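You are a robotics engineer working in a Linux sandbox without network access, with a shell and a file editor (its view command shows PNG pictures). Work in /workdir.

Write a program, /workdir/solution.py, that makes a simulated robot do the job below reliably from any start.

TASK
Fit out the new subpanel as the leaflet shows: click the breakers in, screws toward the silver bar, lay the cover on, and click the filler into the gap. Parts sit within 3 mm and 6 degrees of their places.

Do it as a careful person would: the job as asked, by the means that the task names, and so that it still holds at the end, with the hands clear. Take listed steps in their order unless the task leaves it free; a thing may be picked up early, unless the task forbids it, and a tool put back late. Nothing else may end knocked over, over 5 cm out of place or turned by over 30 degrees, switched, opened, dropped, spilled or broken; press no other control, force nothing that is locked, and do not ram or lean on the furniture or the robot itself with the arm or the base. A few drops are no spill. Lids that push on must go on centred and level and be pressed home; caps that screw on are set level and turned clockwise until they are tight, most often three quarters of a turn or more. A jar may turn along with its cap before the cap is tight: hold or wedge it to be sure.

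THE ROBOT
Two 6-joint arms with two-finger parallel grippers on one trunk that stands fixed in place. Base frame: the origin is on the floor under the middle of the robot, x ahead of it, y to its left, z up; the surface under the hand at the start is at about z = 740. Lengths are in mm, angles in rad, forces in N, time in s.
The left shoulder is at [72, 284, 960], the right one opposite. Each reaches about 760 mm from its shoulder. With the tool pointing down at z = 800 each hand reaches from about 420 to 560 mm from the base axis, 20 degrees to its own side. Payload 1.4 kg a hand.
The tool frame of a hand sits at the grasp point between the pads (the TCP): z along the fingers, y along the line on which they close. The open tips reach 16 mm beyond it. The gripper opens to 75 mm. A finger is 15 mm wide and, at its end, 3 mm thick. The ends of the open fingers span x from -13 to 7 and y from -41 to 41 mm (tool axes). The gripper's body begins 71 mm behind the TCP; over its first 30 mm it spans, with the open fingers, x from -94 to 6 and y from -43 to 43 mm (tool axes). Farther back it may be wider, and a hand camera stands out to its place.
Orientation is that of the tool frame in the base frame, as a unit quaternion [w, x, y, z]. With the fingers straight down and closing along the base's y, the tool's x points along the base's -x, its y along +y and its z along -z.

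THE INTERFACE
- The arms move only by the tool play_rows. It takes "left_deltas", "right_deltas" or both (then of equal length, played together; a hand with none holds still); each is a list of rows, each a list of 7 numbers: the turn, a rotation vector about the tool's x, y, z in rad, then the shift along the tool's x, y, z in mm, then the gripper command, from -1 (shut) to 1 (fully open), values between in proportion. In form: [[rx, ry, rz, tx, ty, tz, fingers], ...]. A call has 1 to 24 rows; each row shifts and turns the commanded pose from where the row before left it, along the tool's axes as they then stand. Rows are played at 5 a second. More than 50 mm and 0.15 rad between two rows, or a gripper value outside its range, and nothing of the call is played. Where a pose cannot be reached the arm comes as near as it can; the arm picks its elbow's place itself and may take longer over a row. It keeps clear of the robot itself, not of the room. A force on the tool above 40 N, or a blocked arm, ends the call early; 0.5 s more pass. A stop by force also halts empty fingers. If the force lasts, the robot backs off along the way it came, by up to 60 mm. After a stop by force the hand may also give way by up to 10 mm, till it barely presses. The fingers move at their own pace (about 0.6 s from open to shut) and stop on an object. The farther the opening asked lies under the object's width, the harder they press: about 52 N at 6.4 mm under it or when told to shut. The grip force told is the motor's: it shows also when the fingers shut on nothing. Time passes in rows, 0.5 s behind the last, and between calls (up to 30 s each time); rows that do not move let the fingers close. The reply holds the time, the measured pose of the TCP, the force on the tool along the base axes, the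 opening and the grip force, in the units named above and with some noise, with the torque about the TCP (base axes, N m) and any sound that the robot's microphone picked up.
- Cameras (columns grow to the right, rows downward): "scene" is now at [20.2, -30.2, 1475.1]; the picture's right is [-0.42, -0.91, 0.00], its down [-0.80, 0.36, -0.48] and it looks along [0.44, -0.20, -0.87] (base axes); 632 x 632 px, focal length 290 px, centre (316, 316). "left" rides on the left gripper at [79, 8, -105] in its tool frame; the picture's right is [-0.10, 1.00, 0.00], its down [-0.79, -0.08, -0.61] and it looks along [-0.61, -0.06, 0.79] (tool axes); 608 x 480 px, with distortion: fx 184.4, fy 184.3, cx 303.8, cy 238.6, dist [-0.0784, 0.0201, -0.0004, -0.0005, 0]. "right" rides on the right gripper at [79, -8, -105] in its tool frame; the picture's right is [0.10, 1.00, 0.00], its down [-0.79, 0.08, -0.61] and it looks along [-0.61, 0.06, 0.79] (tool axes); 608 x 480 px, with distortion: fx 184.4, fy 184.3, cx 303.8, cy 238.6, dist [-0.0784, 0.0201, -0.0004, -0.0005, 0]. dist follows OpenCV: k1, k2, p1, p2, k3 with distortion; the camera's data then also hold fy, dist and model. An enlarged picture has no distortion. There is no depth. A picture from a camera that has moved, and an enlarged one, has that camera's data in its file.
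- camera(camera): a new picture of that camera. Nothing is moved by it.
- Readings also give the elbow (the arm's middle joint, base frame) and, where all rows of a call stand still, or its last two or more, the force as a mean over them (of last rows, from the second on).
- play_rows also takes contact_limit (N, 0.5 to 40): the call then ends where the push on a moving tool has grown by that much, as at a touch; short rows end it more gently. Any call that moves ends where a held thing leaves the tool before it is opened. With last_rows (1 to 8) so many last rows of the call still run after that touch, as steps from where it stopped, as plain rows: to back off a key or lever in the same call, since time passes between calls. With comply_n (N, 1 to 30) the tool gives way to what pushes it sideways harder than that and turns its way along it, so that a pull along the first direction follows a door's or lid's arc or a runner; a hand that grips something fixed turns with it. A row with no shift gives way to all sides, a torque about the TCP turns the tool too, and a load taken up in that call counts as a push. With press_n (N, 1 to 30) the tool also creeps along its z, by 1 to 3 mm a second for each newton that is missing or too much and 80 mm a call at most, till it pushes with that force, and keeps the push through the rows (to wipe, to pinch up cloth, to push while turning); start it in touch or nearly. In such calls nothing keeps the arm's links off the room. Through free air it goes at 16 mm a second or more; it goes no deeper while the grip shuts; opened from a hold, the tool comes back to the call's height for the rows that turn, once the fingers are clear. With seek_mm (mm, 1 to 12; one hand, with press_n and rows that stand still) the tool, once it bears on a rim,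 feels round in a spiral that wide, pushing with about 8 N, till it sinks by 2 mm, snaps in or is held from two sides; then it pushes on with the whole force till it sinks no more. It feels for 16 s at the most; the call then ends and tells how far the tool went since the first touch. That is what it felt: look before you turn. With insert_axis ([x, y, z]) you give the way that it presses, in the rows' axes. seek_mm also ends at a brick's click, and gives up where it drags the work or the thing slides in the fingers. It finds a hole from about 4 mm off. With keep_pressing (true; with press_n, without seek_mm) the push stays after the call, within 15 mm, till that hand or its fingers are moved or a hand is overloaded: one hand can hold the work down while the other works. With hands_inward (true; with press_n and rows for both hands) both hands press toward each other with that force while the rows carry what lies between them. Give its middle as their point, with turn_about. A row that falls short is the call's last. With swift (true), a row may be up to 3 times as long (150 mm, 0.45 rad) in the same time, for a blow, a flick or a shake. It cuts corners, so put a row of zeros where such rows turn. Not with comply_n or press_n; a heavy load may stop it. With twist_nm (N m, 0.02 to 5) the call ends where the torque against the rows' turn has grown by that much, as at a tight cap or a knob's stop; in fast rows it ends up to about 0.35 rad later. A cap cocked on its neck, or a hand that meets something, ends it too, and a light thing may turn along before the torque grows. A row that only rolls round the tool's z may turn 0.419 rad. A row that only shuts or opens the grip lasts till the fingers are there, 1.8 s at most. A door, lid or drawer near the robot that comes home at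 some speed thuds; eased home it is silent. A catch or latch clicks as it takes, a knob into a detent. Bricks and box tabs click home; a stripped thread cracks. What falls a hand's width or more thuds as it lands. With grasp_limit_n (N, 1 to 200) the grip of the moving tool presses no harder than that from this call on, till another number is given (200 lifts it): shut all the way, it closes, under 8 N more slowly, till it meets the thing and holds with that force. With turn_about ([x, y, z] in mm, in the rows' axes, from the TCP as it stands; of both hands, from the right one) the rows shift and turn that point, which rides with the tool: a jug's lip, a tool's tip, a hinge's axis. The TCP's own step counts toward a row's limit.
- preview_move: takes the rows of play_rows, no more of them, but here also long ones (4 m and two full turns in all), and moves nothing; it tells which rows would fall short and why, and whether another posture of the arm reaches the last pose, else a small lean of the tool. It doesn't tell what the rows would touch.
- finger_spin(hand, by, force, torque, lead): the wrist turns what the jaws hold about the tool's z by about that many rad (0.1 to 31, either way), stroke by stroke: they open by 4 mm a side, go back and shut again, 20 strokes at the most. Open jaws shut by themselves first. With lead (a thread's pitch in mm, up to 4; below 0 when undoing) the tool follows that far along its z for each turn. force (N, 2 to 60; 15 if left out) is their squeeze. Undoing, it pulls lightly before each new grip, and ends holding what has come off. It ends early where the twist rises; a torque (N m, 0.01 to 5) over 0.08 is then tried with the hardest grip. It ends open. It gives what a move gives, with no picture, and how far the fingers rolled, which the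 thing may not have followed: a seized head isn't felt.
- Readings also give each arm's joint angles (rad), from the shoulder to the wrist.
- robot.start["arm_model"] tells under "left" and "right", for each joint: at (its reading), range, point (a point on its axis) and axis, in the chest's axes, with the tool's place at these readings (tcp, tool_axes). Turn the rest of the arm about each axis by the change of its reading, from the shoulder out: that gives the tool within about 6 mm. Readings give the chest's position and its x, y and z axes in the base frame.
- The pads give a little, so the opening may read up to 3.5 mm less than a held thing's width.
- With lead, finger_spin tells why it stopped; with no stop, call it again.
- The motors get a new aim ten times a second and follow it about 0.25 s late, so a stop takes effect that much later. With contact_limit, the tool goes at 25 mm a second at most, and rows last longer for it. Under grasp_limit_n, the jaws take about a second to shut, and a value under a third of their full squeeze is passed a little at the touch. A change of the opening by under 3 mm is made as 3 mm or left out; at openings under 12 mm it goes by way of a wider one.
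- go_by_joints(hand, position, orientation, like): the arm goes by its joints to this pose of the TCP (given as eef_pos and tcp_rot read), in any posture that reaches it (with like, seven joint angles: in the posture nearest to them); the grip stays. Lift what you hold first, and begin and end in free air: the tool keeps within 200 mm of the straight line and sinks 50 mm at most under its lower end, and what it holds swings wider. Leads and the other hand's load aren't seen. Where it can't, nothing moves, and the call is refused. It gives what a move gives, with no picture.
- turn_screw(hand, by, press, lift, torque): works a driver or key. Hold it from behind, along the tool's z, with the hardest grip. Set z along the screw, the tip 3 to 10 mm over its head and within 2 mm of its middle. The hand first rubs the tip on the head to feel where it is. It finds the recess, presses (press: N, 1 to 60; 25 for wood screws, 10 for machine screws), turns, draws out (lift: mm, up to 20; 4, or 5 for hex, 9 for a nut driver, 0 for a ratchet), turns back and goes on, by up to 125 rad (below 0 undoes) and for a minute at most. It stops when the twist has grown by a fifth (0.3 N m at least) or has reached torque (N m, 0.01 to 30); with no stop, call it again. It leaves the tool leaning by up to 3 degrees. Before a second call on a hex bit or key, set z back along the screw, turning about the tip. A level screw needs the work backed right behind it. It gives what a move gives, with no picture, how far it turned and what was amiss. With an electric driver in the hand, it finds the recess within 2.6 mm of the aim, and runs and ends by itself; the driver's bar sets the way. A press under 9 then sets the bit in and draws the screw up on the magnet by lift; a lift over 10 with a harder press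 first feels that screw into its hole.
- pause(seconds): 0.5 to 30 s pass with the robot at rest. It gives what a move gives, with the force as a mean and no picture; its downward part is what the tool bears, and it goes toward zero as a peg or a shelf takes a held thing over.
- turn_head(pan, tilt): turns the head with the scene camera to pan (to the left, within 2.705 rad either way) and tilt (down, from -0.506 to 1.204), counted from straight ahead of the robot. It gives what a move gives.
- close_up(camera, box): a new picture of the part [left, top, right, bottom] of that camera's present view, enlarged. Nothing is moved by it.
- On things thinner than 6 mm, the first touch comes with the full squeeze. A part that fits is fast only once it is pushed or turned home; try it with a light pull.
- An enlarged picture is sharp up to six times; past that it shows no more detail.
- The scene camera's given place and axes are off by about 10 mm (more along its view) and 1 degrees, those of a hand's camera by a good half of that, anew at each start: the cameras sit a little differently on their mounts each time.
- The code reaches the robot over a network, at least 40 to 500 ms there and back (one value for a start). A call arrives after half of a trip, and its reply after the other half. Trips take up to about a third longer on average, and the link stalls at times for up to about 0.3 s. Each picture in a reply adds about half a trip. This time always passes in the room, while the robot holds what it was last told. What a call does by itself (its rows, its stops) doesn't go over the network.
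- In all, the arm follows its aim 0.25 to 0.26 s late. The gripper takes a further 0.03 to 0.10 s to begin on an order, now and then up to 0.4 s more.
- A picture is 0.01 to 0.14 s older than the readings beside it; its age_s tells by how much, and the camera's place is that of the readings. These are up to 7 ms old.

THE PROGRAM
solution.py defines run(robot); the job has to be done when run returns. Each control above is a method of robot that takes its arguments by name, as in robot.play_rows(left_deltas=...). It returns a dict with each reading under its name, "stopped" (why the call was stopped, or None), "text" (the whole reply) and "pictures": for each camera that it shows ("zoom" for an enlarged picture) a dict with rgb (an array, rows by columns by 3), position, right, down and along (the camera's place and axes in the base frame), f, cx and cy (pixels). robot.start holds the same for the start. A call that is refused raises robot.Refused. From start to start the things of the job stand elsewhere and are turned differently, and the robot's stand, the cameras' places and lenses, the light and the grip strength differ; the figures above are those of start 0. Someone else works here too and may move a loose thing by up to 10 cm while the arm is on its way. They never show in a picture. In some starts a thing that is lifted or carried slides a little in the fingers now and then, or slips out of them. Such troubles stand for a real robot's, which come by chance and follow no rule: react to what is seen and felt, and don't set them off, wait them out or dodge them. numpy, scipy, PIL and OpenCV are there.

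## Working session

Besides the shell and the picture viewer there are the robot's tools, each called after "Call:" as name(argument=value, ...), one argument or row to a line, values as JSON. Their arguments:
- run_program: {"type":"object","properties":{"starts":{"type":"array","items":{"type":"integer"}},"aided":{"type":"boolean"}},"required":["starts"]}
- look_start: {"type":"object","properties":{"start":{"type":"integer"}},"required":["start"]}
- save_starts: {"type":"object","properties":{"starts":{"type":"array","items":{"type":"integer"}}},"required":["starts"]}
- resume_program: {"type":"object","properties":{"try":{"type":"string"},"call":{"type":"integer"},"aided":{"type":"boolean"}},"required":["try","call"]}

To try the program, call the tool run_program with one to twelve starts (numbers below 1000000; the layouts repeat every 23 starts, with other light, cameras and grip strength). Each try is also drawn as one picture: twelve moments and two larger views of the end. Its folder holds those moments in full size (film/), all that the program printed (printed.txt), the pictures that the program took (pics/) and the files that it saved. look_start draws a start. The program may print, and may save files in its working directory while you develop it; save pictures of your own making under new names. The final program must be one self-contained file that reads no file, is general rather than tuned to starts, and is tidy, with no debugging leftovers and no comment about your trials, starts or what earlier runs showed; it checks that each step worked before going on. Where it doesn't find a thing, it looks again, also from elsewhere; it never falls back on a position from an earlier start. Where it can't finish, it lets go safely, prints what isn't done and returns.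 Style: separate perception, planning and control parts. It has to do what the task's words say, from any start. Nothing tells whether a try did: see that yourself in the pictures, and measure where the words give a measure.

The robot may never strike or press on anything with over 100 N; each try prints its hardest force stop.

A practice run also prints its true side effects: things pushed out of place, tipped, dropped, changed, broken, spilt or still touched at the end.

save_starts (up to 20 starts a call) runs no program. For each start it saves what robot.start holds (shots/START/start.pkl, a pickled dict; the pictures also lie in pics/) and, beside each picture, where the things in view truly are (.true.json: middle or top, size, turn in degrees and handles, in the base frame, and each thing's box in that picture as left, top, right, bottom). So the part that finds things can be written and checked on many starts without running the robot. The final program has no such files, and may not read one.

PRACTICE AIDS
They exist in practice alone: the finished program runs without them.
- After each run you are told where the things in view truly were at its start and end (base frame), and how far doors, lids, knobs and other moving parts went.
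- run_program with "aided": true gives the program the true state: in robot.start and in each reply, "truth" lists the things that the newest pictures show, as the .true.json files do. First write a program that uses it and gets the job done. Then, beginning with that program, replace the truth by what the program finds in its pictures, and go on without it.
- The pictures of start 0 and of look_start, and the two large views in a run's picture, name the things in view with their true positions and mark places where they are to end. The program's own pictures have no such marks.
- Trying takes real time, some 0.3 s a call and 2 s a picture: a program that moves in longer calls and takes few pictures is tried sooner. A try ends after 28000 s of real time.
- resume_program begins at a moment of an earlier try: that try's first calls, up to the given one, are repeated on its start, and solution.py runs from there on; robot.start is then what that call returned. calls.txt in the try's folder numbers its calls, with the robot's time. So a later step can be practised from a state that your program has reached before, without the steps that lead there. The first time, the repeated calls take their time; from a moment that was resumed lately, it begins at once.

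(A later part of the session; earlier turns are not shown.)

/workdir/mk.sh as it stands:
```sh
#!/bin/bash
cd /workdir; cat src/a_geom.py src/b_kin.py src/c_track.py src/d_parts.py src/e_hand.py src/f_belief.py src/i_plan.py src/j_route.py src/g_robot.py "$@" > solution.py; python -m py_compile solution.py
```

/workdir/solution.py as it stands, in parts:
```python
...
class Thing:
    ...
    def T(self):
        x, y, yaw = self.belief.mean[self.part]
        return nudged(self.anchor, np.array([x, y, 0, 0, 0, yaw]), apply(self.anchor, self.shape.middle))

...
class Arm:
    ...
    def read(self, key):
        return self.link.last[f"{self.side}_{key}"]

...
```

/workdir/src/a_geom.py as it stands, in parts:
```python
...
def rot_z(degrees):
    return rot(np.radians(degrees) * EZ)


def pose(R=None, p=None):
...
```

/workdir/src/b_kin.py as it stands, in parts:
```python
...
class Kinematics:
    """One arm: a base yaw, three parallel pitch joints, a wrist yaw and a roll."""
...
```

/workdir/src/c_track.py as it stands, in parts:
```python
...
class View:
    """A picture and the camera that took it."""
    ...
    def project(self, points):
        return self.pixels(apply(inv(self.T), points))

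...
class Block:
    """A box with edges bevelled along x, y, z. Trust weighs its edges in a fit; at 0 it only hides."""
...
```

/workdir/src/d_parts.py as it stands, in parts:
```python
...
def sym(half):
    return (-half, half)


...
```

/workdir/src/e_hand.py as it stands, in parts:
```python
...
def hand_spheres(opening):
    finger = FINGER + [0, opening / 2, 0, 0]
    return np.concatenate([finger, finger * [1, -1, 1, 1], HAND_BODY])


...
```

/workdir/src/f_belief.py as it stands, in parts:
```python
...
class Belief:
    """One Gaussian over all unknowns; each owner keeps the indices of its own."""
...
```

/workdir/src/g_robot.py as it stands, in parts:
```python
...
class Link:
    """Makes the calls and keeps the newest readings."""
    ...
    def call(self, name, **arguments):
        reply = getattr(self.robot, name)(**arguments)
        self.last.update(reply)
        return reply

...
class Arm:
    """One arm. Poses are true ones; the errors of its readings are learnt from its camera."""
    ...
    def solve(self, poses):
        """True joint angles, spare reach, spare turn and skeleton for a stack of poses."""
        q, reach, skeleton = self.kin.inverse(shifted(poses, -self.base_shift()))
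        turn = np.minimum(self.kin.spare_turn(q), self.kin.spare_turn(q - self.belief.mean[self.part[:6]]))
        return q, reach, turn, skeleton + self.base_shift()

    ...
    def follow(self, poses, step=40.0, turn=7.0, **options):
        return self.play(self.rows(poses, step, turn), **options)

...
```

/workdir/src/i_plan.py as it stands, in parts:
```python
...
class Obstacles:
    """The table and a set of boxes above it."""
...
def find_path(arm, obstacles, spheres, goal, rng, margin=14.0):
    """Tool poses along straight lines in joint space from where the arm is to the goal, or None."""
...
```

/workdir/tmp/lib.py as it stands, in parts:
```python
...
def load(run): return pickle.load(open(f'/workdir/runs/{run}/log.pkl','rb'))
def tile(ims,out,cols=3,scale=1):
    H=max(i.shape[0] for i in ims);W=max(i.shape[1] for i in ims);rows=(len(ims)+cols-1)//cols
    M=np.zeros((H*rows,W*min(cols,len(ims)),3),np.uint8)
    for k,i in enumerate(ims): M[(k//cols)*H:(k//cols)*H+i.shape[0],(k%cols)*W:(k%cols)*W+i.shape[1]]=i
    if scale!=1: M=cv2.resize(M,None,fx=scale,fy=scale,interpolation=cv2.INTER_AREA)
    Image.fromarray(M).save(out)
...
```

```bash
cd /workdir; cat > tmp/p1.py <<'E'
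np.set_printoptions(precision=1,suppress=True,linewidth=200)
def run(robot):
    last=dict(robot.start)
    def R():
        w,x,y,z=last['right_tcp_rot']; return Rotation.from_quat([x,y,z,w]).as_matrix()
    def play(v,n=1,tag='',g=-1,**kw):
        d=R().T@np.array(v,float)/n
        r=robot.play_rows(right_deltas=[[0,0,0,*d.tolist(),g]]*n+[[0,0,0,0,0,0,g]]*2,**kw); last.update(r)
        print(tag,np.array(last['right_eef_pos']),last['right_force'],last['right_wrist_torque'],(r['stopped'] or '')[:30],[l for l in r['text'].split('\n') if 'heard' in l]); return r
    print(last['right_eef_pos'],R()[:,2])
    r=play([0,0,-17],6,'down')
    for k in range(12):
        r=play([0,0,-2],2,'push')
        if r['stopped'] or 'heard' in r['text']: break
    print(r['text'])
    for k in range(9):
        r=play([0,0,2],2,'pull')
E
cat src/a_geom.py tmp/p1.py > solution.py
```

```text
(no output)
```

Call:
resume_program(
  try="013_start10",
  call=162,
  aided=true,
)

```text
start 10: the program ran to its end; ended at 247 s after 22 calls; force stops 0; side effects: sp socket7 is still touched; picture: runs/014_start10/film.png
truly, at the start (base frame, mm): new subpanel middle [422.0, -249.0, 774.0], turned -7.0 degrees; subpanel cover middle [725.0, 192.0, 750.0], turned 83.0 degrees; double breaker middle [463.0, 292.0, 765.0], turned -141.0 degrees; twenty amp breaker middle [287.0, 135.0, 752.0], turned 68.0 degrees; fifteen amp breaker middle [566.0, -585.0, 752.0], turned 175.0 degrees; ground fault breaker middle [507.0, 29.0, 752.0], turned 157.0 degrees; twenty amp breaker middle [289.0, -64.0, 752.0], turned -92.0 degrees; fifteen amp breaker middle [319.0, -440.0, 752.0], turned 132.0 degrees; fifteen amp breaker middle [427.0, -651.0, 752.0], turned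 -33.0 degrees; twenty amp breaker middle [456.0, -462.0, 752.0], turned -132.0 degrees; filler plate middle [562.0, -414.0, 750.0], turned 39.0 degrees
truly, at the end (base frame, mm): new subpanel middle [422.0, -249.0, 774.0], turned -7.0 degrees; subpanel cover middle [725.0, 192.0, 750.0], turned 83.0 degrees; double breaker middle [463.0, 292.0, 765.0], turned -141.0 degrees; twenty amp breaker middle [287.0, 135.0, 752.0], turned 68.0 degrees; fifteen amp breaker middle [566.0, -585.0, 752.0], turned 175.0 degrees; ground fault breaker middle [507.0, 29.0, 752.0], turned 157.0 degrees; twenty amp breaker middle [289.0, -64.0, 752.0], turned -92.0 degrees; fifteen amp breaker middle [319.0, -440.0, 752.0], turned 132.0 degrees; fifteen amp breaker middle [427.0, -651.0, 752.0], turned -33.0 degrees; twenty amp breaker middle [386.0, -230.0, 794.0], turned -7.0 degrees; filler plate middle [562.0, -414.0, 750.0], turned 39.0 degrees; leaflet middle [820.0, -288.0, 873.0], turned -89.0 degrees
[387.4, -227.8, 846.1] [ 0.  0. -1.]
down [ 387.1 -228.1  830.6] [-0.1, -0.4, -0.1] [0.01, 0.01, 0.01]  []
push [ 386.7 -227.8  828.7] [1.4, 0.2, -0.6] [-0.03, 0.01, -0.01]  []
push [ 387.2 -227.8  828.1] [-1.8, -0.7, 3.8] [0.09, -0.09, -0.02]  []
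push [ 386.7 -227.   827.4] [-2.3, -0.4, 6.4] [0.15, -0.11, -0.03]  []
push [ 386.7 -227.1  827. ] [-0.3, -0.7, 10.6] [0.24, -0.18, -0.04]  []
push [ 386.6 -227.2  826.7] [0.6, -1.3, 13.8] [0.3, -0.21, -0.04]  []
push [ 386.3 -227.4  826.1] [-0.4, -2.4, 17.7] [0.38, -0.31, -0.01]  []
push [ 385.8 -227.5  825.6] [0.5, -1.9, 21.7] [0.2, -0.36, -0.02]  []
push [ 384.5 -227.4  824.8] [1.9, -1.0, 23.8] [0.02, -0.3, -0.02]  []
push [ 383.5 -228.   823.4] [-0.3, -1.0, 27.8] [-0.05, -0.4, 0.0]  []
push [ 382.7 -228.   823.1] [1.5, 0.7, 28.6] [-0.17, -0.25, 0.01]  []
push [ 382.2 -227.9  821.6] [2.7, -1.2, 29.5] [-0.09, -0.16, -0.06]  []
push [ 381.7 -228.   820.2] [1.9, -1.2, 31.1] [-0.07, -0.11, -0.05]  []
time: 231.4
left_eef_pos: [301.5, 451.1, 951.6]
left_tcp_rot: [0.003, -0.26, 0.966, 0.003]
left_force: [-0.4, -1.2, -0.5]
left_mean force: [-0.26, -0.23, -0.01]
left_wrist_torque: [0.0, -0.03, 0.01]
left_finger_gap: 75.0
left_gripper_force: 0.0
left_joint angles: [-0.552, 0.215, 0.0, 1.7, 1.222, 1.576, -0.026]
left_elbow: [124.9, 340.0, 1218.1]
right_eef_pos: [381.7, -228.0, 820.2]
right_tcp_rot: [-0.008, 0.06, 0.998, 0.003]
right_force: [1.9, -1.2, 31.1]
right_mean force: [2.42, -1.01, 30.64]
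right_wrist_torque: [-0.07, -0.11, -0.05]
right_finger_gap: 41.2
right_gripper_force: 58.4
right_joint angles: [0.176, 0.543, 0.0, 1.794, 0.82, 1.56, 0.297]
right_elbow: [214.0, -272.9, 1185.9]
right joints allow a turn about the tool's z of: [1.745, -2.443]
chest position: [-0.2, 0.4, 959.9]
chest axes: [[1.0, 0.0, 0.0003], [0.0, 1.0, -0.0002], [-0.0003, 0.0002, 1.0]]
head pan, tilt: [-0.246, 1.075]
pull [ 382.1 -227.9  821.4] [0.3, -1.5, 28.4] [-0.04, -0.39, -0.03]  []
pull [ 382.6 -227.7  822.4] [0.0, -1.1, 28.7] [0.06, -0.32, -0.03]  []
pull [ 382.9 -227.3  823.8] [3.3, -1.0, 27.2] [0.04, 0.0, -0.03]  []
pull [ 383.9 -227.5  824.7] [4.3, -1.6, 22.7] [-0.09, 0.19, -0.09]  []
pull [ 384.2 -227.6  825.1] [4.4, -1.3, 21.5] [-0.02, 0.18, -0.02]  []
pull [ 385.5 -227.6  825.8] [0.4, -0.7, 15.9] [-0.17, 0.11, -0.03]  []
pull [ 385.7 -227.7  826.1] [-1.6, -0.9, 13.6] [0.02, 0.06, -0.03]  []
pull [ 385.8 -227.5  826.6] [-1.1, -1.0, 8.9] [0.09, -0.17, -0.07]  []
pull [ 385.9 -227.1  826.9] [-1.5, -1.7, 6.9] [0.18, -0.09, 0.0]  []
```

```bash
cd /workdir; python - <<'E'
s=open('tmp/p1.py').read()
s=s.replace("    r=play([0,0,-17],6,'down')","    r=play([0,0,6],2,'up'); r=play([-25.2,3.1,0],3,'over'); r=play([0,0,-23],6,'down')").replace("range(12)","range(20)").replace("    print(r['text'])\n","").replace("range(9)","range(16)")
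open('tmp/p1.py','w').write(s)
E
cat src/a_geom.py tmp/p1.py > solution.py
```

```text
(no output)
```

Call:
resume_program(
  try="013_start10",
  call=162,
  aided=true,
)

```text
start 10: the program ran to its end; ended at 249 s after 23 calls; force stops 0; side effects: sp socket7 is still touched; picture: runs/015_start10/film.png
truly, at the start (base frame, mm): new subpanel middle [422.0, -249.0, 774.0], turned -7.0 degrees; subpanel cover middle [725.0, 192.0, 750.0], turned 83.0 degrees; double breaker middle [463.0, 292.0, 765.0], turned -141.0 degrees; twenty amp breaker middle [287.0, 135.0, 752.0], turned 68.0 degrees; fifteen amp breaker middle [566.0, -585.0, 752.0], turned 175.0 degrees; ground fault breaker middle [507.0, 29.0, 752.0], turned 157.0 degrees; twenty amp breaker middle [289.0, -64.0, 752.0], turned -92.0 degrees; fifteen amp breaker middle [319.0, -440.0, 752.0], turned 132.0 degrees; fifteen amp breaker middle [427.0, -651.0, 752.0], turned -33.0 degrees; twenty amp breaker middle [456.0, -462.0, 752.0], turned -132.0 degrees; filler plate middle [562.0, -414.0, 750.0], turned 39.0 degrees
truly, at the end (base frame, mm): new subpanel middle [425.0, -249.0, 786.0], turned -7.0 degrees; subpanel cover middle [725.0, 192.0, 750.0], turned 83.0 degrees; double breaker middle [463.0, 292.0, 765.0], turned -141.0 degrees; twenty amp breaker middle [287.0, 135.0, 752.0], turned 68.0 degrees; fifteen amp breaker middle [566.0, -585.0, 752.0], turned 175.0 degrees; ground fault breaker middle [507.0, 29.0, 752.0], turned 157.0 degrees; twenty amp breaker middle [289.0, -64.0, 752.0], turned -92.0 degrees; fifteen amp breaker middle [319.0, -440.0, 752.0], turned 132.0 degrees; fifteen amp breaker middle [427.0, -651.0, 752.0], turned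 -33.0 degrees; twenty amp breaker middle [366.0, -226.0, 810.0], turned -8.0 degrees; filler plate middle [562.0, -414.0, 750.0], turned 39.0 degrees; leaflet middle [820.0, -288.0, 873.0], turned -89.0 degrees
[387.4, -227.8, 846.1] [ 0.  0. -1.]
up [ 388.1 -228.   851.3] [0.9, -0.2, -1.9] [0.02, -0.04, 0.01]  []
over [ 361.8 -225.4  853.2] [3.4, -0.1, -1.4] [-0.02, 0.03, -0.01]  []
down [ 362.1 -224.2  829.8] [-2.3, -0.1, -1.3] [0.02, 0.02, -0.01]  []
push [ 361.9 -224.2  828.8] [2.7, 0.1, 2.9] [-0.02, -0.13, -0.02]  []
push [ 361.7 -224.   828.4] [3.2, 0.9, 6.2] [-0.03, -0.07, -0.04]  []
push [ 361.9 -224.2  827.9] [-1.1, -0.7, 7.7] [-0.04, -0.08, -0.02]  []
push [ 361.  -224.4  826.9] [-0.2, -1.1, 11.4] [0.05, -0.24, 0.01]  ['heard: snap']
pull [ 361.1 -224.6  827.2] [-1.0, 0.3, 7.3] [0.03, -0.16, -0.03]  []
pull [ 361.  -224.7  827.5] [-1.7, -0.6, 3.7] [0.05, -0.26, 0.03]  []
pull [ 360.9 -224.7  827.7] [-2.6, -0.5, 0.8] [0.09, -0.15, 0.01]  []
pull [ 360.6 -224.2  828.3] [-2.5, -0.7, -5.5] [0.03, 0.0, -0.01]  []
pull [ 360.4 -224.   828.8] [-3.5, -1.1, -10.0] [0.11, 0.0, 0.01]  []
pull [ 360.5 -224.3  829.3] [-3.5, -0.9, -13.6] [0.13, 0.02, -0.01]  []
pull [ 360.7 -224.2  830.1] [-2.4, -0.1, -15.5] [0.26, 0.27, -0.05]  []
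pull [ 361.3 -223.7  831.7] [-2.3, -1.5, -17.8] [0.27, 0.23, -0.04]  []
pull [ 361.8 -223.8  832.9] [0.3, 0.6, -17.8] [0.24, 0.27, -0.05]  []
pull [ 362.6 -223.8  835.5] [-1.1, 0.6, -17.5] [0.24, 0.26, -0.01]  []
pull [ 363.1 -224.1  836.9] [1.2, -0.6, -18.5] [0.19, 0.28, -0.03]  []
pull [ 363.9 -224.   839.3] [0.7, -0.5, -17.5] [0.27, 0.27, -0.05]  []
pull [ 364.1 -223.9  840.4] [0.6, -0.4, -17.9] [0.26, 0.26, -0.03]  []
pull [ 364.9 -224.   841.9] [0.3, 0.6, -17.4] [0.26, 0.27, -0.07]  []
pull [ 365.3 -223.3  843.9] [0.3, -0.1, -18.5] [0.33, 0.28, -0.03]  []
pull [ 366.4 -223.8  846.1] [0.9, -0.1, -18.2] [0.22, 0.25, -0.02]  []
```

```bash
cd /workdir; python - <<'E'
exec(open('/workdir/tmp/lib.py').read())
ims=[]
for n in range(12):
    s=pickle.load(open(f'shots/{n}/start.pkl','rb')); ims.append(s['pictures']['scene']['rgb'])
    print(n,s['left_eef_pos'],s['right_eef_pos'],s['head pan, tilt'],np.round(s['pictures']['scene']['position']))
tile(ims,'tmp/a.png',4,.75)
k=Kinematics(s['arm_model']['left'],np.array(s['chest position'])); print(k.limits,k.base,k.lengths,k.shoulder,k.centre_in_tool)
E
```

```text
0 [268.1, -52.5, 965.0] [187.4, -626.7, 964.9] [-0.428, 1.065] [  20.  -30. 1475.]
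1 [296.3, 412.2, 963.8] [274.3, -190.4, 1030.1] [-0.099, 0.984] [  33.   -8. 1481.]
2 [273.8, 5.7, 964.7] [272.1, -286.2, 964.6] [-0.246, 1.098] [  22.  -17. 1473.]
3 [290.8, 413.4, 960.8] [320.4, -231.1, 996.0] [-0.098, 1.077] [  26.   -7. 1474.]
4 [302.7, 384.2, 959.5] [296.0, -261.4, 1009.2] [-0.141, 0.951] [  34.  -12. 1484.]
5 [315.4, 347.4, 962.6] [158.8, -538.1, 1021.2] [-0.29, 0.972] [  30.  -23. 1482.]
6 [321.4, 94.2, 963.5] [241.3, -488.0, 989.3] [-0.122, 1.049] [  28.   -9. 1476.]
7 [298.5, 399.8, 998.8] [207.8, -514.0, 965.6] [-0.143, 0.981] [  32.  -11. 1482.]
8 [314.6, 347.5, 959.5] [286.6, -369.0, 993.6] [-0.332, 1.056] [  24.  -24. 1476.]
9 [266.2, 457.5, 962.0] [314.5, -112.9, 963.7] [0.112, 0.991] [  32.    9. 1481.]
10 [273.9, -1.6, 964.5] [291.0, -368.4, 1017.5] [-0.246, 1.075] [  24.  -18. 1474.]
11 [315.6, 347.6, 983.1] [158.5, -543.9, 965.0] [-0.166, 0.956] [  34.  -13. 1484.]
[[-2.58  3.02]
 [-1.54  2.06]
 [ 0.03  3.05]
 [-1.54  1.54]
 [ 0.03  3.11]
 [-2.06  2.06]] [ 60.2 300.  919.1] [np.float64(263.958822525618), np.float64(252.19155366921916), np.float64(73.99874835062589)] [ 20.03 960.  ] [ -44.05   -0.02 -166.35]
```

View /workdir/tmp/a.png

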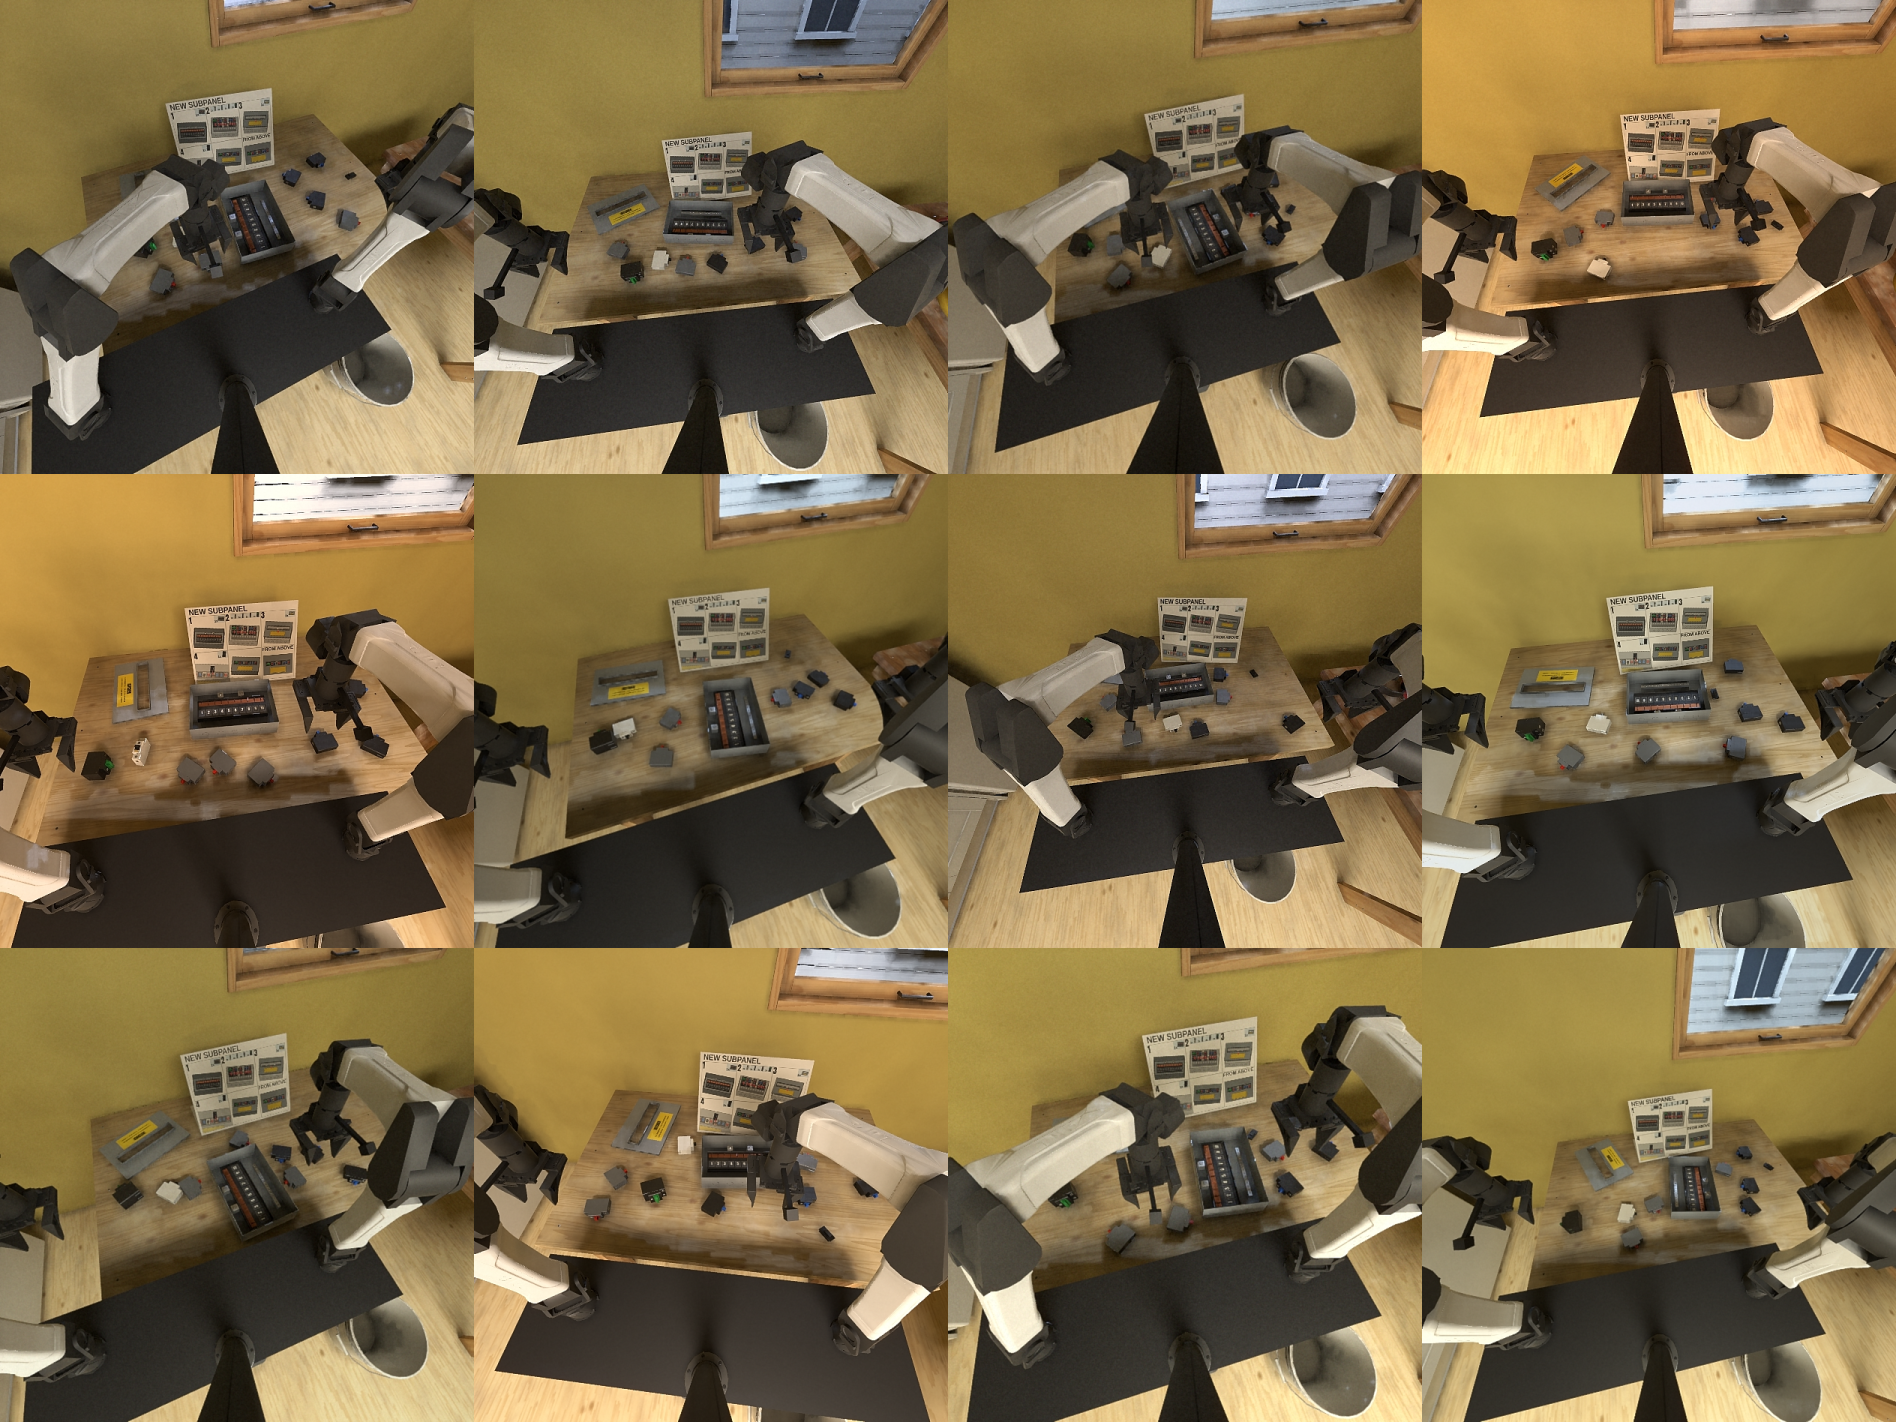

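```bash
cd /workdir; cat > tmp/p2.py <<'E'
import pickle
DOWN=np.diag([-1.,1,-1])
def note(*a): pass
def run(robot):
    L=Link(robot); B=Belief(); A={h:Arm(L,B,h) for h in('left','right')}; rng=np.random.default_rng(0)
    ob=Obstacles([Block((200,1000),sym(1000),(700,850)),Block((-200,160),sym(420),(0,900))])
    for a in A.values():
        az=55 if a.side=='left' else -60
        T=pose(rot_z(az)@DOWN,np.r_[a.kin.base[:2],1000]+rot_z(az)@[240,0,0])
        print(a.solve(T[None])[:3]); print(a.follow(find_path(a,ob,hand_spheres(75),T,rng))['stopped'])
    L.call('turn_head',pan=-0.15,tilt=0.95)
    r=L.call('camera',camera='scene'); v=View(r['pictures']['scene'])
    px=v.project(np.array([[x,y,740] for x in (200,950) for y in (-950,650)])); print(px)
    out=[r['pictures']['scene']]
    for top in (170,310):
        for left in (30,168,306,444):
            out.append(L.call('close_up',camera='scene',box=[left,top,left+158,top+158])['pictures']['zoom'])
    pickle.dump((out,r['truth']),open('tiles.pkl','wb'))
E
./mk.sh src/h_eyes.py tmp/p2.py
```

```text
(no output)
```

Call:
run_program(
  starts=[5],
  aided=true,
)

```text
start 5: the program ran to its end; ended at 12 s after 12 calls; force stops 0; side effects: none; picture: runs/016_start5/film.png
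truly, at the start (base frame, mm): new subpanel middle [455.0, -227.0, 774.0], turned -10.0 degrees; subpanel cover middle [776.0, 146.0, 750.0], turned -95.0 degrees; double breaker middle [496.0, 255.0, 765.0], turned 34.0 degrees; twenty amp breaker middle [514.0, -3.0, 752.0], turned -106.0 degrees; fifteen amp breaker middle [540.0, -665.0, 752.0], turned -44.0 degrees; ground fault breaker middle [521.0, 178.0, 752.0], turned -147.0 degrees; twenty amp breaker middle [379.0, 60.0, 752.0], turned 11.0 degrees; fifteen amp breaker middle [493.0, -554.0, 752.0], turned 151.0 degrees; fifteen amp breaker middle [394.0, -695.0, 752.0], turned -113.0 degrees; twenty amp breaker middle [488.0, -446.0, 752.0], turned 110.0 degrees; filler plate middle [723.0, -606.0, 750.0], turned -125.0 degrees
truly, at the end (base frame, mm): new subpanel middle [455.0, -227.0, 774.0], turned -10.0 degrees; subpanel cover middle [776.0, 146.0, 750.0], turned -95.0 degrees; double breaker middle [496.0, 255.0, 765.0], turned 34.0 degrees; twenty amp breaker middle [514.0, -3.0, 752.0], turned -106.0 degrees; fifteen amp breaker middle [540.0, -665.0, 752.0], turned -44.0 degrees; ground fault breaker middle [521.0, 178.0, 752.0], turned -147.0 degrees; twenty amp breaker middle [379.0, 60.0, 752.0], turned 11.0 degrees; fifteen amp breaker middle [493.0, -554.0, 752.0], turned 151.0 degrees; fifteen amp breaker middle [394.0, -695.0, 752.0], turned -113.0 degrees; twenty amp breaker middle [488.0, -446.0, 752.0], turned 110.0 degrees; filler plate middle [723.0, -606.0, 750.0], turned -125.0 degrees
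(array([[-9.60048136e-01,  4.66291880e-02,  1.69826442e+00,
         1.39668809e+00,  1.57085988e+00, -4.11572361e-06]]), array([131.11470635]), array([0.13920191]))
None
(array([[-1.04711597e+00,  4.66289296e-02,  1.69818530e+00,
         1.39675235e+00,  1.57081423e+00, -5.50354306e-05]]), array([131.13508762]), array([0.13913765]))
None
[[652.61059107 384.75841604]
 [  7.26606048 487.56675985]
 [505.95537458 214.84456184]
 [100.5750449  254.53107359]]
```

```bash
cd /workdir; sed -i 's/for top in (170,310):/for top in (178,332):/; s/for left in (30,168,306,444):/for left in (0,154,308,462):/; s/left+158,top+158/left+170,top+170/; s/print(a.solve(T\[None\])\[:3\]); //; s/; print(px)//' tmp/p2.py; ./mk.sh src/h_eyes.py tmp/p2.py
```

```text
(no output)
```

Call:
run_program(
  starts=[0,1,2,3,4,5,6,7,8,9,10,11],
  aided=true,
)

```text
start 0: the program ran to its end; ended at 12 s after 12 calls; force stops 0; side effects: none; picture: runs/017_start0/film.png
truly, at the start (base frame, mm): new subpanel middle [429.0, -278.0, 774.0], turned -6.0 degrees; subpanel cover middle [726.0, 78.0, 750.0], turned -5.0 degrees; double breaker middle [486.0, 134.0, 765.0], turned -97.0 degrees; twenty amp breaker middle [328.0, 104.0, 752.0], turned -103.0 degrees; fifteen amp breaker middle [582.0, -536.0, 752.0], turned 64.0 degrees; ground fault breaker middle [473.0, -8.0, 752.0], turned -87.0 degrees; twenty amp breaker middle [332.0, -65.0, 752.0], turned -158.0 degrees; fifteen amp breaker middle [617.0, -704.0, 752.0], turned -145.0 degrees; fifteen amp breaker middle [427.0, -566.0, 752.0], turned 78.0 degrees; twenty amp breaker middle [281.0, -635.0, 752.0], turned -108.0 degrees; filler plate middle [483.0, -796.0, 750.0], turned -177.0 degrees
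truly, at the end (base frame, mm): new subpanel middle [429.0, -278.0, 774.0], turned -6.0 degrees; subpanel cover middle [726.0, 78.0, 750.0], turned -5.0 degrees; double breaker middle [486.0, 134.0, 765.0], turned -97.0 degrees; twenty amp breaker middle [328.0, 104.0, 752.0], turned -103.0 degrees; fifteen amp breaker middle [582.0, -536.0, 752.0], turned 64.0 degrees; ground fault breaker middle [473.0, -8.0, 752.0], turned -87.0 degrees; twenty amp breaker middle [332.0, -65.0, 752.0], turned -158.0 degrees; fifteen amp breaker middle [617.0, -704.0, 752.0], turned -145.0 degrees; fifteen amp breaker middle [427.0, -566.0, 752.0], turned 78.0 degrees; twenty amp breaker middle [281.0, -635.0, 752.0], turned -108.0 degrees; filler plate middle [483.0, -796.0, 750.0], turned -177.0 degrees
None
None

start 1: the program ran to its end; ended at 9 s after 12 calls; force stops 0; side effects: none; picture: runs/017_start1/film.png
truly, at the start (base frame, mm): new subpanel middle [586.0, -29.0, 774.0], turned 82.0 degrees; subpanel cover middle [743.0, 353.0, 750.0], turned -62.0 degrees; double breaker middle [358.0, 256.0, 765.0], turned -146.0 degrees; twenty amp breaker middle [486.0, 331.0, 752.0], turned 6.0 degrees; fifteen amp breaker middle [595.0, -497.0, 752.0], turned -126.0 degrees; ground fault breaker middle [414.0, 144.0, 752.0], turned -69.0 degrees; twenty amp breaker middle [378.0, 43.0, 752.0], turned 12.0 degrees; fifteen amp breaker middle [382.0, -92.0, 752.0], turned -11.0 degrees; fifteen amp breaker middle [456.0, -258.0, 752.0], turned 47.0 degrees; twenty amp breaker middle [405.0, -441.0, 752.0], turned 7.0 degrees; filler plate middle [557.0, -359.0, 750.0], turned 75.0 degrees
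truly, at the end (base frame, mm): new subpanel middle [586.0, -29.0, 774.0], turned 82.0 degrees; subpanel cover middle [743.0, 353.0, 750.0], turned -62.0 degrees; double breaker middle [358.0, 256.0, 765.0], turned -146.0 degrees; twenty amp breaker middle [486.0, 331.0, 752.0], turned 6.0 degrees; fifteen amp breaker middle [595.0, -497.0, 752.0], turned -126.0 degrees; ground fault breaker middle [414.0, 144.0, 752.0], turned -69.0 degrees; twenty amp breaker middle [378.0, 43.0, 752.0], turned 12.0 degrees; fifteen amp breaker middle [382.0, -92.0, 752.0], turned -11.0 degrees; fifteen amp breaker middle [456.0, -258.0, 752.0], turned 47.0 degrees; twenty amp breaker middle [405.0, -441.0, 752.0], turned 7.0 degrees; filler plate middle [557.0, -359.0, 750.0], turned 75.0 degrees
None
None

start 2: the program ran to its end; ended at 13 s after 12 calls; force stops 0; side effects: none; picture: runs/017_start2/film.png
truly, at the start (base frame, mm): new subpanel middle [395.0, -198.0, 774.0], turned -173.0 degrees; subpanel cover middle [684.0, 155.0, 750.0], turned 110.0 degrees; double breaker middle [447.0, 268.0, 765.0], turned -82.0 degrees; twenty amp breaker middle [284.0, 142.0, 752.0], turned -113.0 degrees; fifteen amp breaker middle [304.0, -455.0, 752.0], turned 151.0 degrees; ground fault breaker middle [339.0, -3.0, 752.0], turned 79.0 degrees; twenty amp breaker middle [423.0, 143.0, 752.0], turned -67.0 degrees; fifteen amp breaker middle [587.0, -576.0, 752.0], turned 104.0 degrees; fifteen amp breaker middle [550.0, -378.0, 752.0], turned -137.0 degrees; twenty amp breaker middle [449.0, -430.0, 752.0], turned 177.0 degrees; filler plate middle [410.0, -597.0, 750.0], turned -142.0 degrees
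truly, at the end (base frame, mm): new subpanel middle [395.0, -198.0, 774.0], turned -173.0 degrees; subpanel cover middle [684.0, 155.0, 750.0], turned 110.0 degrees; double breaker middle [447.0, 268.0, 765.0], turned -82.0 degrees; twenty amp breaker middle [284.0, 142.0, 752.0], turned -113.0 degrees; fifteen amp breaker middle [304.0, -455.0, 752.0], turned 151.0 degrees; ground fault breaker middle [339.0, -3.0, 752.0], turned 79.0 degrees; twenty amp breaker middle [423.0, 143.0, 752.0], turned -67.0 degrees; fifteen amp breaker middle [587.0, -576.0, 752.0], turned 104.0 degrees; fifteen amp breaker middle [550.0, -378.0, 752.0], turned -137.0 degrees; twenty amp breaker middle [449.0, -430.0, 752.0], turned 177.0 degrees; filler plate middle [410.0, -597.0, 750.0], turned -142.0 degrees
None
None

start 3: the program ran to its end; ended at 10 s after 12 calls; force stops 0; side effects: none; picture: runs/017_start3/film.png
truly, at the start (base frame, mm): new subpanel middle [591.0, -60.0, 774.0], turned -94.0 degrees; subpanel cover middle [789.0, 340.0, 750.0], turned 135.0 degrees; double breaker middle [403.0, 407.0, 765.0], turned -145.0 degrees; twenty amp breaker middle [534.0, 179.0, 752.0], turned -164.0 degrees; fifteen amp breaker middle [479.0, -284.0, 752.0], turned -146.0 degrees; ground fault breaker middle [316.0, 184.0, 752.0], turned 0.0 degrees; twenty amp breaker middle [470.0, 300.0, 752.0], turned -44.0 degrees; fifteen amp breaker middle [389.0, -416.0, 752.0], turned 133.0 degrees; fifteen amp breaker middle [535.0, -531.0, 752.0], turned 35.0 degrees; twenty amp breaker middle [611.0, -347.0, 752.0], turned 118.0 degrees; filler plate middle [433.0, -569.0, 750.0], turned -52.0 degrees
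truly, at the end (base frame, mm): new subpanel middle [591.0, -60.0, 774.0], turned -94.0 degrees; subpanel cover middle [789.0, 340.0, 750.0], turned 135.0 degrees; double breaker middle [403.0, 407.0, 765.0], turned -145.0 degrees; twenty amp breaker middle [534.0, 179.0, 752.0], turned -164.0 degrees; fifteen amp breaker middle [479.0, -284.0, 752.0], turned -146.0 degrees; ground fault breaker middle [316.0, 184.0, 752.0], turned 0.0 degrees; twenty amp breaker middle [470.0, 300.0, 752.0], turned -44.0 degrees; fifteen amp breaker middle [389.0, -416.0, 752.0], turned 133.0 degrees; fifteen amp breaker middle [535.0, -531.0, 752.0], turned 35.0 degrees; twenty amp breaker middle [611.0, -347.0, 752.0], turned 118.0 degrees; filler plate middle [433.0, -569.0, 750.0], turned -52.0 degrees
None
None

start 4: the program ran to its end; ended at 12 s after 12 calls; force stops 0; side effects: none; picture: runs/017_start4/film.png
truly, at the start (base frame, mm): new subpanel middle [553.0, -74.0, 774.0], turned -93.0 degrees; subpanel cover middle [735.0, 283.0, 750.0], turned -174.0 degrees; double breaker middle [397.0, 377.0, 765.0], turned -70.0 degrees; twenty amp breaker middle [334.0, 98.0, 752.0], turned 165.0 degrees; fifteen amp breaker middle [342.0, -543.0, 752.0], turned -13.0 degrees; ground fault breaker middle [426.0, 248.0, 778.0], turned -103.0 degrees; twenty amp breaker middle [348.0, -6.0, 752.0], turned 159.0 degrees; fifteen amp breaker middle [587.0, -591.0, 752.0], turned -82.0 degrees; fifteen amp breaker middle [382.0, -368.0, 752.0], turned 34.0 degrees; twenty amp breaker middle [292.0, -137.0, 752.0], turned -115.0 degrees; filler plate middle [626.0, -475.0, 750.0], turned 73.0 degrees
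truly, at the end (base frame, mm): new subpanel middle [553.0, -74.0, 774.0], turned -93.0 degrees; subpanel cover middle [735.0, 283.0, 750.0], turned -174.0 degrees; double breaker middle [397.0, 377.0, 765.0], turned -70.0 degrees; twenty amp breaker middle [334.0, 98.0, 752.0], turned 165.0 degrees; fifteen amp breaker middle [342.0, -543.0, 752.0], turned -13.0 degrees; ground fault breaker middle [426.0, 248.0, 778.0], turned -103.0 degrees; twenty amp breaker middle [348.0, -6.0, 752.0], turned 159.0 degrees; fifteen amp breaker middle [587.0, -591.0, 752.0], turned -82.0 degrees; fifteen amp breaker middle [382.0, -368.0, 752.0], turned 34.0 degrees; twenty amp breaker middle [292.0, -137.0, 752.0], turned -115.0 degrees; filler plate middle [626.0, -475.0, 750.0], turned 73.0 degrees
None
None

start 5: the program ran to its end; ended at 12 s after 12 calls; force stops 0; side effects: none; picture: runs/017_start5/film.png
truly, at the start (base frame, mm): new subpanel middle [455.0, -227.0, 774.0], turned -10.0 degrees; subpanel cover middle [776.0, 146.0, 750.0], turned -95.0 degrees; double breaker middle [496.0, 255.0, 765.0], turned 34.0 degrees; twenty amp breaker middle [514.0, -3.0, 752.0], turned -106.0 degrees; fifteen amp breaker middle [540.0, -665.0, 752.0], turned -44.0 degrees; ground fault breaker middle [521.0, 178.0, 752.0], turned -147.0 degrees; twenty amp breaker middle [379.0, 60.0, 752.0], turned 11.0 degrees; fifteen amp breaker middle [493.0, -554.0, 752.0], turned 151.0 degrees; fifteen amp breaker middle [394.0, -695.0, 752.0], turned -113.0 degrees; twenty amp breaker middle [488.0, -446.0, 752.0], turned 110.0 degrees; filler plate middle [723.0, -606.0, 750.0], turned -125.0 degrees
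truly, at the end (base frame, mm): new subpanel middle [455.0, -227.0, 774.0], turned -10.0 degrees; subpanel cover middle [776.0, 146.0, 750.0], turned -95.0 degrees; double breaker middle [496.0, 255.0, 765.0], turned 34.0 degrees; twenty amp breaker middle [514.0, -3.0, 752.0], turned -106.0 degrees; fifteen amp breaker middle [540.0, -665.0, 752.0], turned -44.0 degrees; ground fault breaker middle [521.0, 178.0, 752.0], turned -147.0 degrees; twenty amp breaker middle [379.0, 60.0, 752.0], turned 11.0 degrees; fifteen amp breaker middle [493.0, -554.0, 752.0], turned 151.0 degrees; fifteen amp breaker middle [394.0, -695.0, 752.0], turned -113.0 degrees; twenty amp breaker middle [488.0, -446.0, 752.0], turned 110.0 degrees; filler plate middle [723.0, -606.0, 750.0], turned -125.0 degrees
None
None

start 6: the program ran to its end; ended at 11 s after 12 calls; force stops 0; side effects: none; picture: runs/017_start6/film.png
truly, at the start (base frame, mm): new subpanel middle [578.0, -34.0, 774.0], turned -88.0 degrees; subpanel cover middle [782.0, 345.0, 750.0], turned 74.0 degrees; double breaker middle [423.0, 402.0, 765.0], turned -14.0 degrees; twenty amp breaker middle [354.0, 190.0, 752.0], turned 37.0 degrees; fifteen amp breaker middle [331.0, -514.0, 752.0], turned 53.0 degrees; ground fault breaker middle [386.0, 9.0, 752.0], turned -140.0 degrees; twenty amp breaker middle [551.0, 308.0, 752.0], turned 69.0 degrees; fifteen amp breaker middle [640.0, -264.0, 752.0], turned -76.0 degrees; fifteen amp breaker middle [353.0, -98.0, 752.0], turned 36.0 degrees; twenty amp breaker middle [501.0, -249.0, 752.0], turned -74.0 degrees; filler plate middle [629.0, -439.0, 750.0], turned -76.0 degrees
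truly, at the end (base frame, mm): new subpanel middle [578.0, -34.0, 774.0], turned -88.0 degrees; subpanel cover middle [782.0, 345.0, 750.0], turned 74.0 degrees; double breaker middle [423.0, 402.0, 765.0], turned -14.0 degrees; twenty amp breaker middle [354.0, 190.0, 752.0], turned 37.0 degrees; fifteen amp breaker middle [331.0, -514.0, 752.0], turned 53.0 degrees; ground fault breaker middle [386.0, 9.0, 752.0], turned -140.0 degrees; twenty amp breaker middle [551.0, 308.0, 752.0], turned 69.0 degrees; fifteen amp breaker middle [640.0, -264.0, 752.0], turned -76.0 degrees; fifteen amp breaker middle [353.0, -98.0, 752.0], turned 36.0 degrees; twenty amp breaker middle [501.0, -249.0, 752.0], turned -74.0 degrees; filler plate middle [629.0, -439.0, 750.0], turned -76.0 degrees
None
None

start 7: the program ran to its end; ended at 8 s after 12 calls; force stops 0; side effects: none; picture: runs/017_start7/film.png
truly, at the start (base frame, mm): new subpanel middle [543.0, -116.0, 774.0], turned 86.0 degrees; subpanel cover middle [681.0, 338.0, 750.0], turned 84.0 degrees; double breaker middle [466.0, 394.0, 765.0], turned -154.0 degrees; twenty amp breaker middle [341.0, 253.0, 752.0], turned 168.0 degrees; fifteen amp breaker middle [681.0, -438.0, 752.0], turned 18.0 degrees; ground fault breaker middle [471.0, 147.0, 752.0], turned 8.0 degrees; twenty amp breaker middle [341.0, -12.0, 752.0], turned 64.0 degrees; fifteen amp breaker middle [373.0, -556.0, 752.0], turned 24.0 degrees; fifteen amp breaker middle [439.0, -421.0, 752.0], turned 29.0 degrees; twenty amp breaker middle [303.0, -316.0, 752.0], turned 93.0 degrees; filler plate middle [543.0, -316.0, 750.0], turned 89.0 degrees
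truly, at the end (base frame, mm): new subpanel middle [543.0, -116.0, 774.0], turned 86.0 degrees; subpanel cover middle [681.0, 338.0, 750.0], turned 84.0 degrees; double breaker middle [466.0, 394.0, 765.0], turned -154.0 degrees; twenty amp breaker middle [341.0, 253.0, 752.0], turned 168.0 degrees; fifteen amp breaker middle [681.0, -438.0, 752.0], turned 18.0 degrees; ground fault breaker middle [471.0, 147.0, 752.0], turned 8.0 degrees; twenty amp breaker middle [341.0, -12.0, 752.0], turned 64.0 degrees; fifteen amp breaker middle [373.0, -556.0, 752.0], turned 24.0 degrees; fifteen amp breaker middle [439.0, -421.0, 752.0], turned 29.0 degrees; twenty amp breaker middle [303.0, -316.0, 752.0], turned 93.0 degrees; filler plate middle [543.0, -316.0, 750.0], turned 89.0 degrees
None
None

start 8: the program ran to its end; ended at 7 s after 12 calls; force stops 0; side effects: none; picture: runs/017_start8/film.png
truly, at the start (base frame, mm): new subpanel middle [370.0, -201.0, 774.0], turned 5.0 degrees; subpanel cover middle [737.0, 116.0, 750.0], turned 117.0 degrees; double breaker middle [504.0, 211.0, 765.0], turned 52.0 degrees; twenty amp breaker middle [461.0, -16.0, 752.0], turned -45.0 degrees; fifteen amp breaker middle [482.0, -383.0, 752.0], turned 178.0 degrees; ground fault breaker middle [470.0, 60.0, 752.0], turned -21.0 degrees; twenty amp breaker middle [602.0, -258.0, 752.0], turned -110.0 degrees; fifteen amp breaker middle [449.0, -513.0, 752.0], turned -41.0 degrees; fifteen amp breaker middle [297.0, -602.0, 752.0], turned 172.0 degrees; twenty amp breaker middle [367.0, -375.0, 752.0], turned 125.0 degrees; filler plate middle [553.0, -729.0, 750.0], turned -21.0 degrees
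truly, at the end (base frame, mm): new subpanel middle [370.0, -201.0, 774.0], turned 5.0 degrees; subpanel cover middle [737.0, 116.0, 750.0], turned 117.0 degrees; double breaker middle [504.0, 211.0, 765.0], turned 52.0 degrees; twenty amp breaker middle [461.0, -16.0, 752.0], turned -45.0 degrees; fifteen amp breaker middle [482.0, -383.0, 752.0], turned 178.0 degrees; ground fault breaker middle [470.0, 60.0, 752.0], turned -21.0 degrees; twenty amp breaker middle [602.0, -258.0, 752.0], turned -110.0 degrees; fifteen amp breaker middle [449.0, -513.0, 752.0], turned -41.0 degrees; fifteen amp breaker middle [297.0, -602.0, 752.0], turned 172.0 degrees; twenty amp breaker middle [367.0, -375.0, 752.0], turned 125.0 degrees; filler plate middle [553.0, -729.0, 750.0], turned -21.0 degrees
None
None

start 9: the program ran to its end; ended at 12 s after 12 calls; force stops 0; side effects: none; picture: runs/017_start9/film.png
truly, at the start (base frame, mm): new subpanel middle [595.0, -61.0, 774.0], turned -84.0 degrees; subpanel cover middle [778.0, 352.0, 750.0], turned -7.0 degrees; double breaker middle [430.0, 240.0, 765.0], turned -128.0 degrees; twenty amp breaker middle [346.0, 418.0, 752.0], turned -142.0 degrees; fifteen amp breaker middle [408.0, 20.0, 752.0], turned -87.0 degrees; ground fault breaker middle [672.0, 162.0, 752.0], turned -51.0 degrees; twenty amp breaker middle [488.0, 391.0, 752.0], turned -15.0 degrees; fifteen amp breaker middle [538.0, -533.0, 752.0], turned -131.0 degrees; fifteen amp breaker middle [476.0, -290.0, 752.0], turned -148.0 degrees; twenty amp breaker middle [644.0, -318.0, 752.0], turned 11.0 degrees; filler plate middle [346.0, -350.0, 750.0], turned 127.0 degrees
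truly, at the end (base frame, mm): new subpanel middle [595.0, -61.0, 774.0], turned -84.0 degrees; subpanel cover middle [778.0, 352.0, 750.0], turned -7.0 degrees; double breaker middle [430.0, 240.0, 765.0], turned -128.0 degrees; twenty amp breaker middle [346.0, 418.0, 752.0], turned -142.0 degrees; fifteen amp breaker middle [408.0, 20.0, 752.0], turned -87.0 degrees; ground fault breaker middle [672.0, 162.0, 752.0], turned -51.0 degrees; twenty amp breaker middle [488.0, 391.0, 752.0], turned -15.0 degrees; fifteen amp breaker middle [538.0, -533.0, 752.0], turned -131.0 degrees; fifteen amp breaker middle [476.0, -290.0, 752.0], turned -148.0 degrees; twenty amp breaker middle [644.0, -318.0, 752.0], turned 11.0 degrees; filler plate middle [346.0, -350.0, 750.0], turned 127.0 degrees
None
None

start 10: the program ran to its end; ended at 14 s after 12 calls; force stops 0; side effects: none; picture: runs/017_start10/film.png
truly, at the start (base frame, mm): new subpanel middle [422.0, -249.0, 774.0], turned -7.0 degrees; subpanel cover middle [725.0, 192.0, 750.0], turned 83.0 degrees; double breaker middle [463.0, 292.0, 765.0], turned -141.0 degrees; twenty amp breaker middle [287.0, 135.0, 752.0], turned 68.0 degrees; fifteen amp breaker middle [566.0, -585.0, 752.0], turned 175.0 degrees; ground fault breaker middle [507.0, 29.0, 752.0], turned 157.0 degrees; twenty amp breaker middle [289.0, -64.0, 752.0], turned -92.0 degrees; fifteen amp breaker middle [319.0, -440.0, 752.0], turned 132.0 degrees; fifteen amp breaker middle [427.0, -651.0, 752.0], turned -33.0 degrees; twenty amp breaker middle [456.0, -462.0, 752.0], turned -132.0 degrees; filler plate middle [562.0, -414.0, 750.0], turned 39.0 degrees
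truly, at the end (base frame, mm): new subpanel middle [422.0, -249.0, 774.0], turned -7.0 degrees; subpanel cover middle [725.0, 192.0, 750.0], turned 83.0 degrees; double breaker middle [463.0, 292.0, 765.0], turned -141.0 degrees; twenty amp breaker middle [287.0, 135.0, 752.0], turned 68.0 degrees; fifteen amp breaker middle [566.0, -585.0, 752.0], turned 175.0 degrees; ground fault breaker middle [507.0, 29.0, 752.0], turned 157.0 degrees; twenty amp breaker middle [289.0, -64.0, 752.0], turned -92.0 degrees; fifteen amp breaker middle [319.0, -440.0, 752.0], turned 132.0 degrees; fifteen amp breaker middle [427.0, -651.0, 752.0], turned -33.0 degrees; twenty amp breaker middle [456.0, -462.0, 752.0], turned -132.0 degrees; filler plate middle [562.0, -414.0, 750.0], turned 39.0 degrees
None
None

start 11: the program ran to its end; ended at 8 s after 12 calls; force stops 0; side effects: none; picture: runs/017_start11/film.png
truly, at the start (base frame, mm): new subpanel middle [492.0, -245.0, 774.0], turned 170.0 degrees; subpanel cover middle [743.0, 167.0, 750.0], turned 23.0 degrees; double breaker middle [407.0, 291.0, 765.0], turned 123.0 degrees; twenty amp breaker middle [427.0, -65.0, 752.0], turned -137.0 degrees; fifteen amp breaker middle [668.0, -593.0, 752.0], turned 111.0 degrees; ground fault breaker middle [412.0, 56.0, 752.0], turned -80.0 degrees; twenty amp breaker middle [292.0, 46.0, 752.0], turned -135.0 degrees; fifteen amp breaker middle [348.0, -469.0, 752.0], turned 131.0 degrees; fifteen amp breaker middle [457.0, -522.0, 752.0], turned 111.0 degrees; twenty amp breaker middle [581.0, -451.0, 752.0], turned -9.0 degrees; filler plate middle [554.0, -683.0, 750.0], turned -59.0 degrees
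truly, at the end (base frame, mm): new subpanel middle [492.0, -245.0, 774.0], turned 170.0 degrees; subpanel cover middle [743.0, 167.0, 750.0], turned 23.0 degrees; double breaker middle [407.0, 291.0, 765.0], turned 123.0 degrees; twenty amp breaker middle [427.0, -65.0, 752.0], turned -137.0 degrees; fifteen amp breaker middle [668.0, -593.0, 752.0], turned 111.0 degrees; ground fault breaker middle [412.0, 56.0, 752.0], turned -80.0 degrees; twenty amp breaker middle [292.0, 46.0, 752.0], turned -135.0 degrees; fifteen amp breaker middle [348.0, -469.0, 752.0], turned 131.0 degrees; fifteen amp breaker middle [457.0, -522.0, 752.0], turned 111.0 degrees; twenty amp breaker middle [581.0, -451.0, 752.0], turned -9.0 degrees; filler plate middle [554.0, -683.0, 750.0], turned -59.0 degrees
None
None
```

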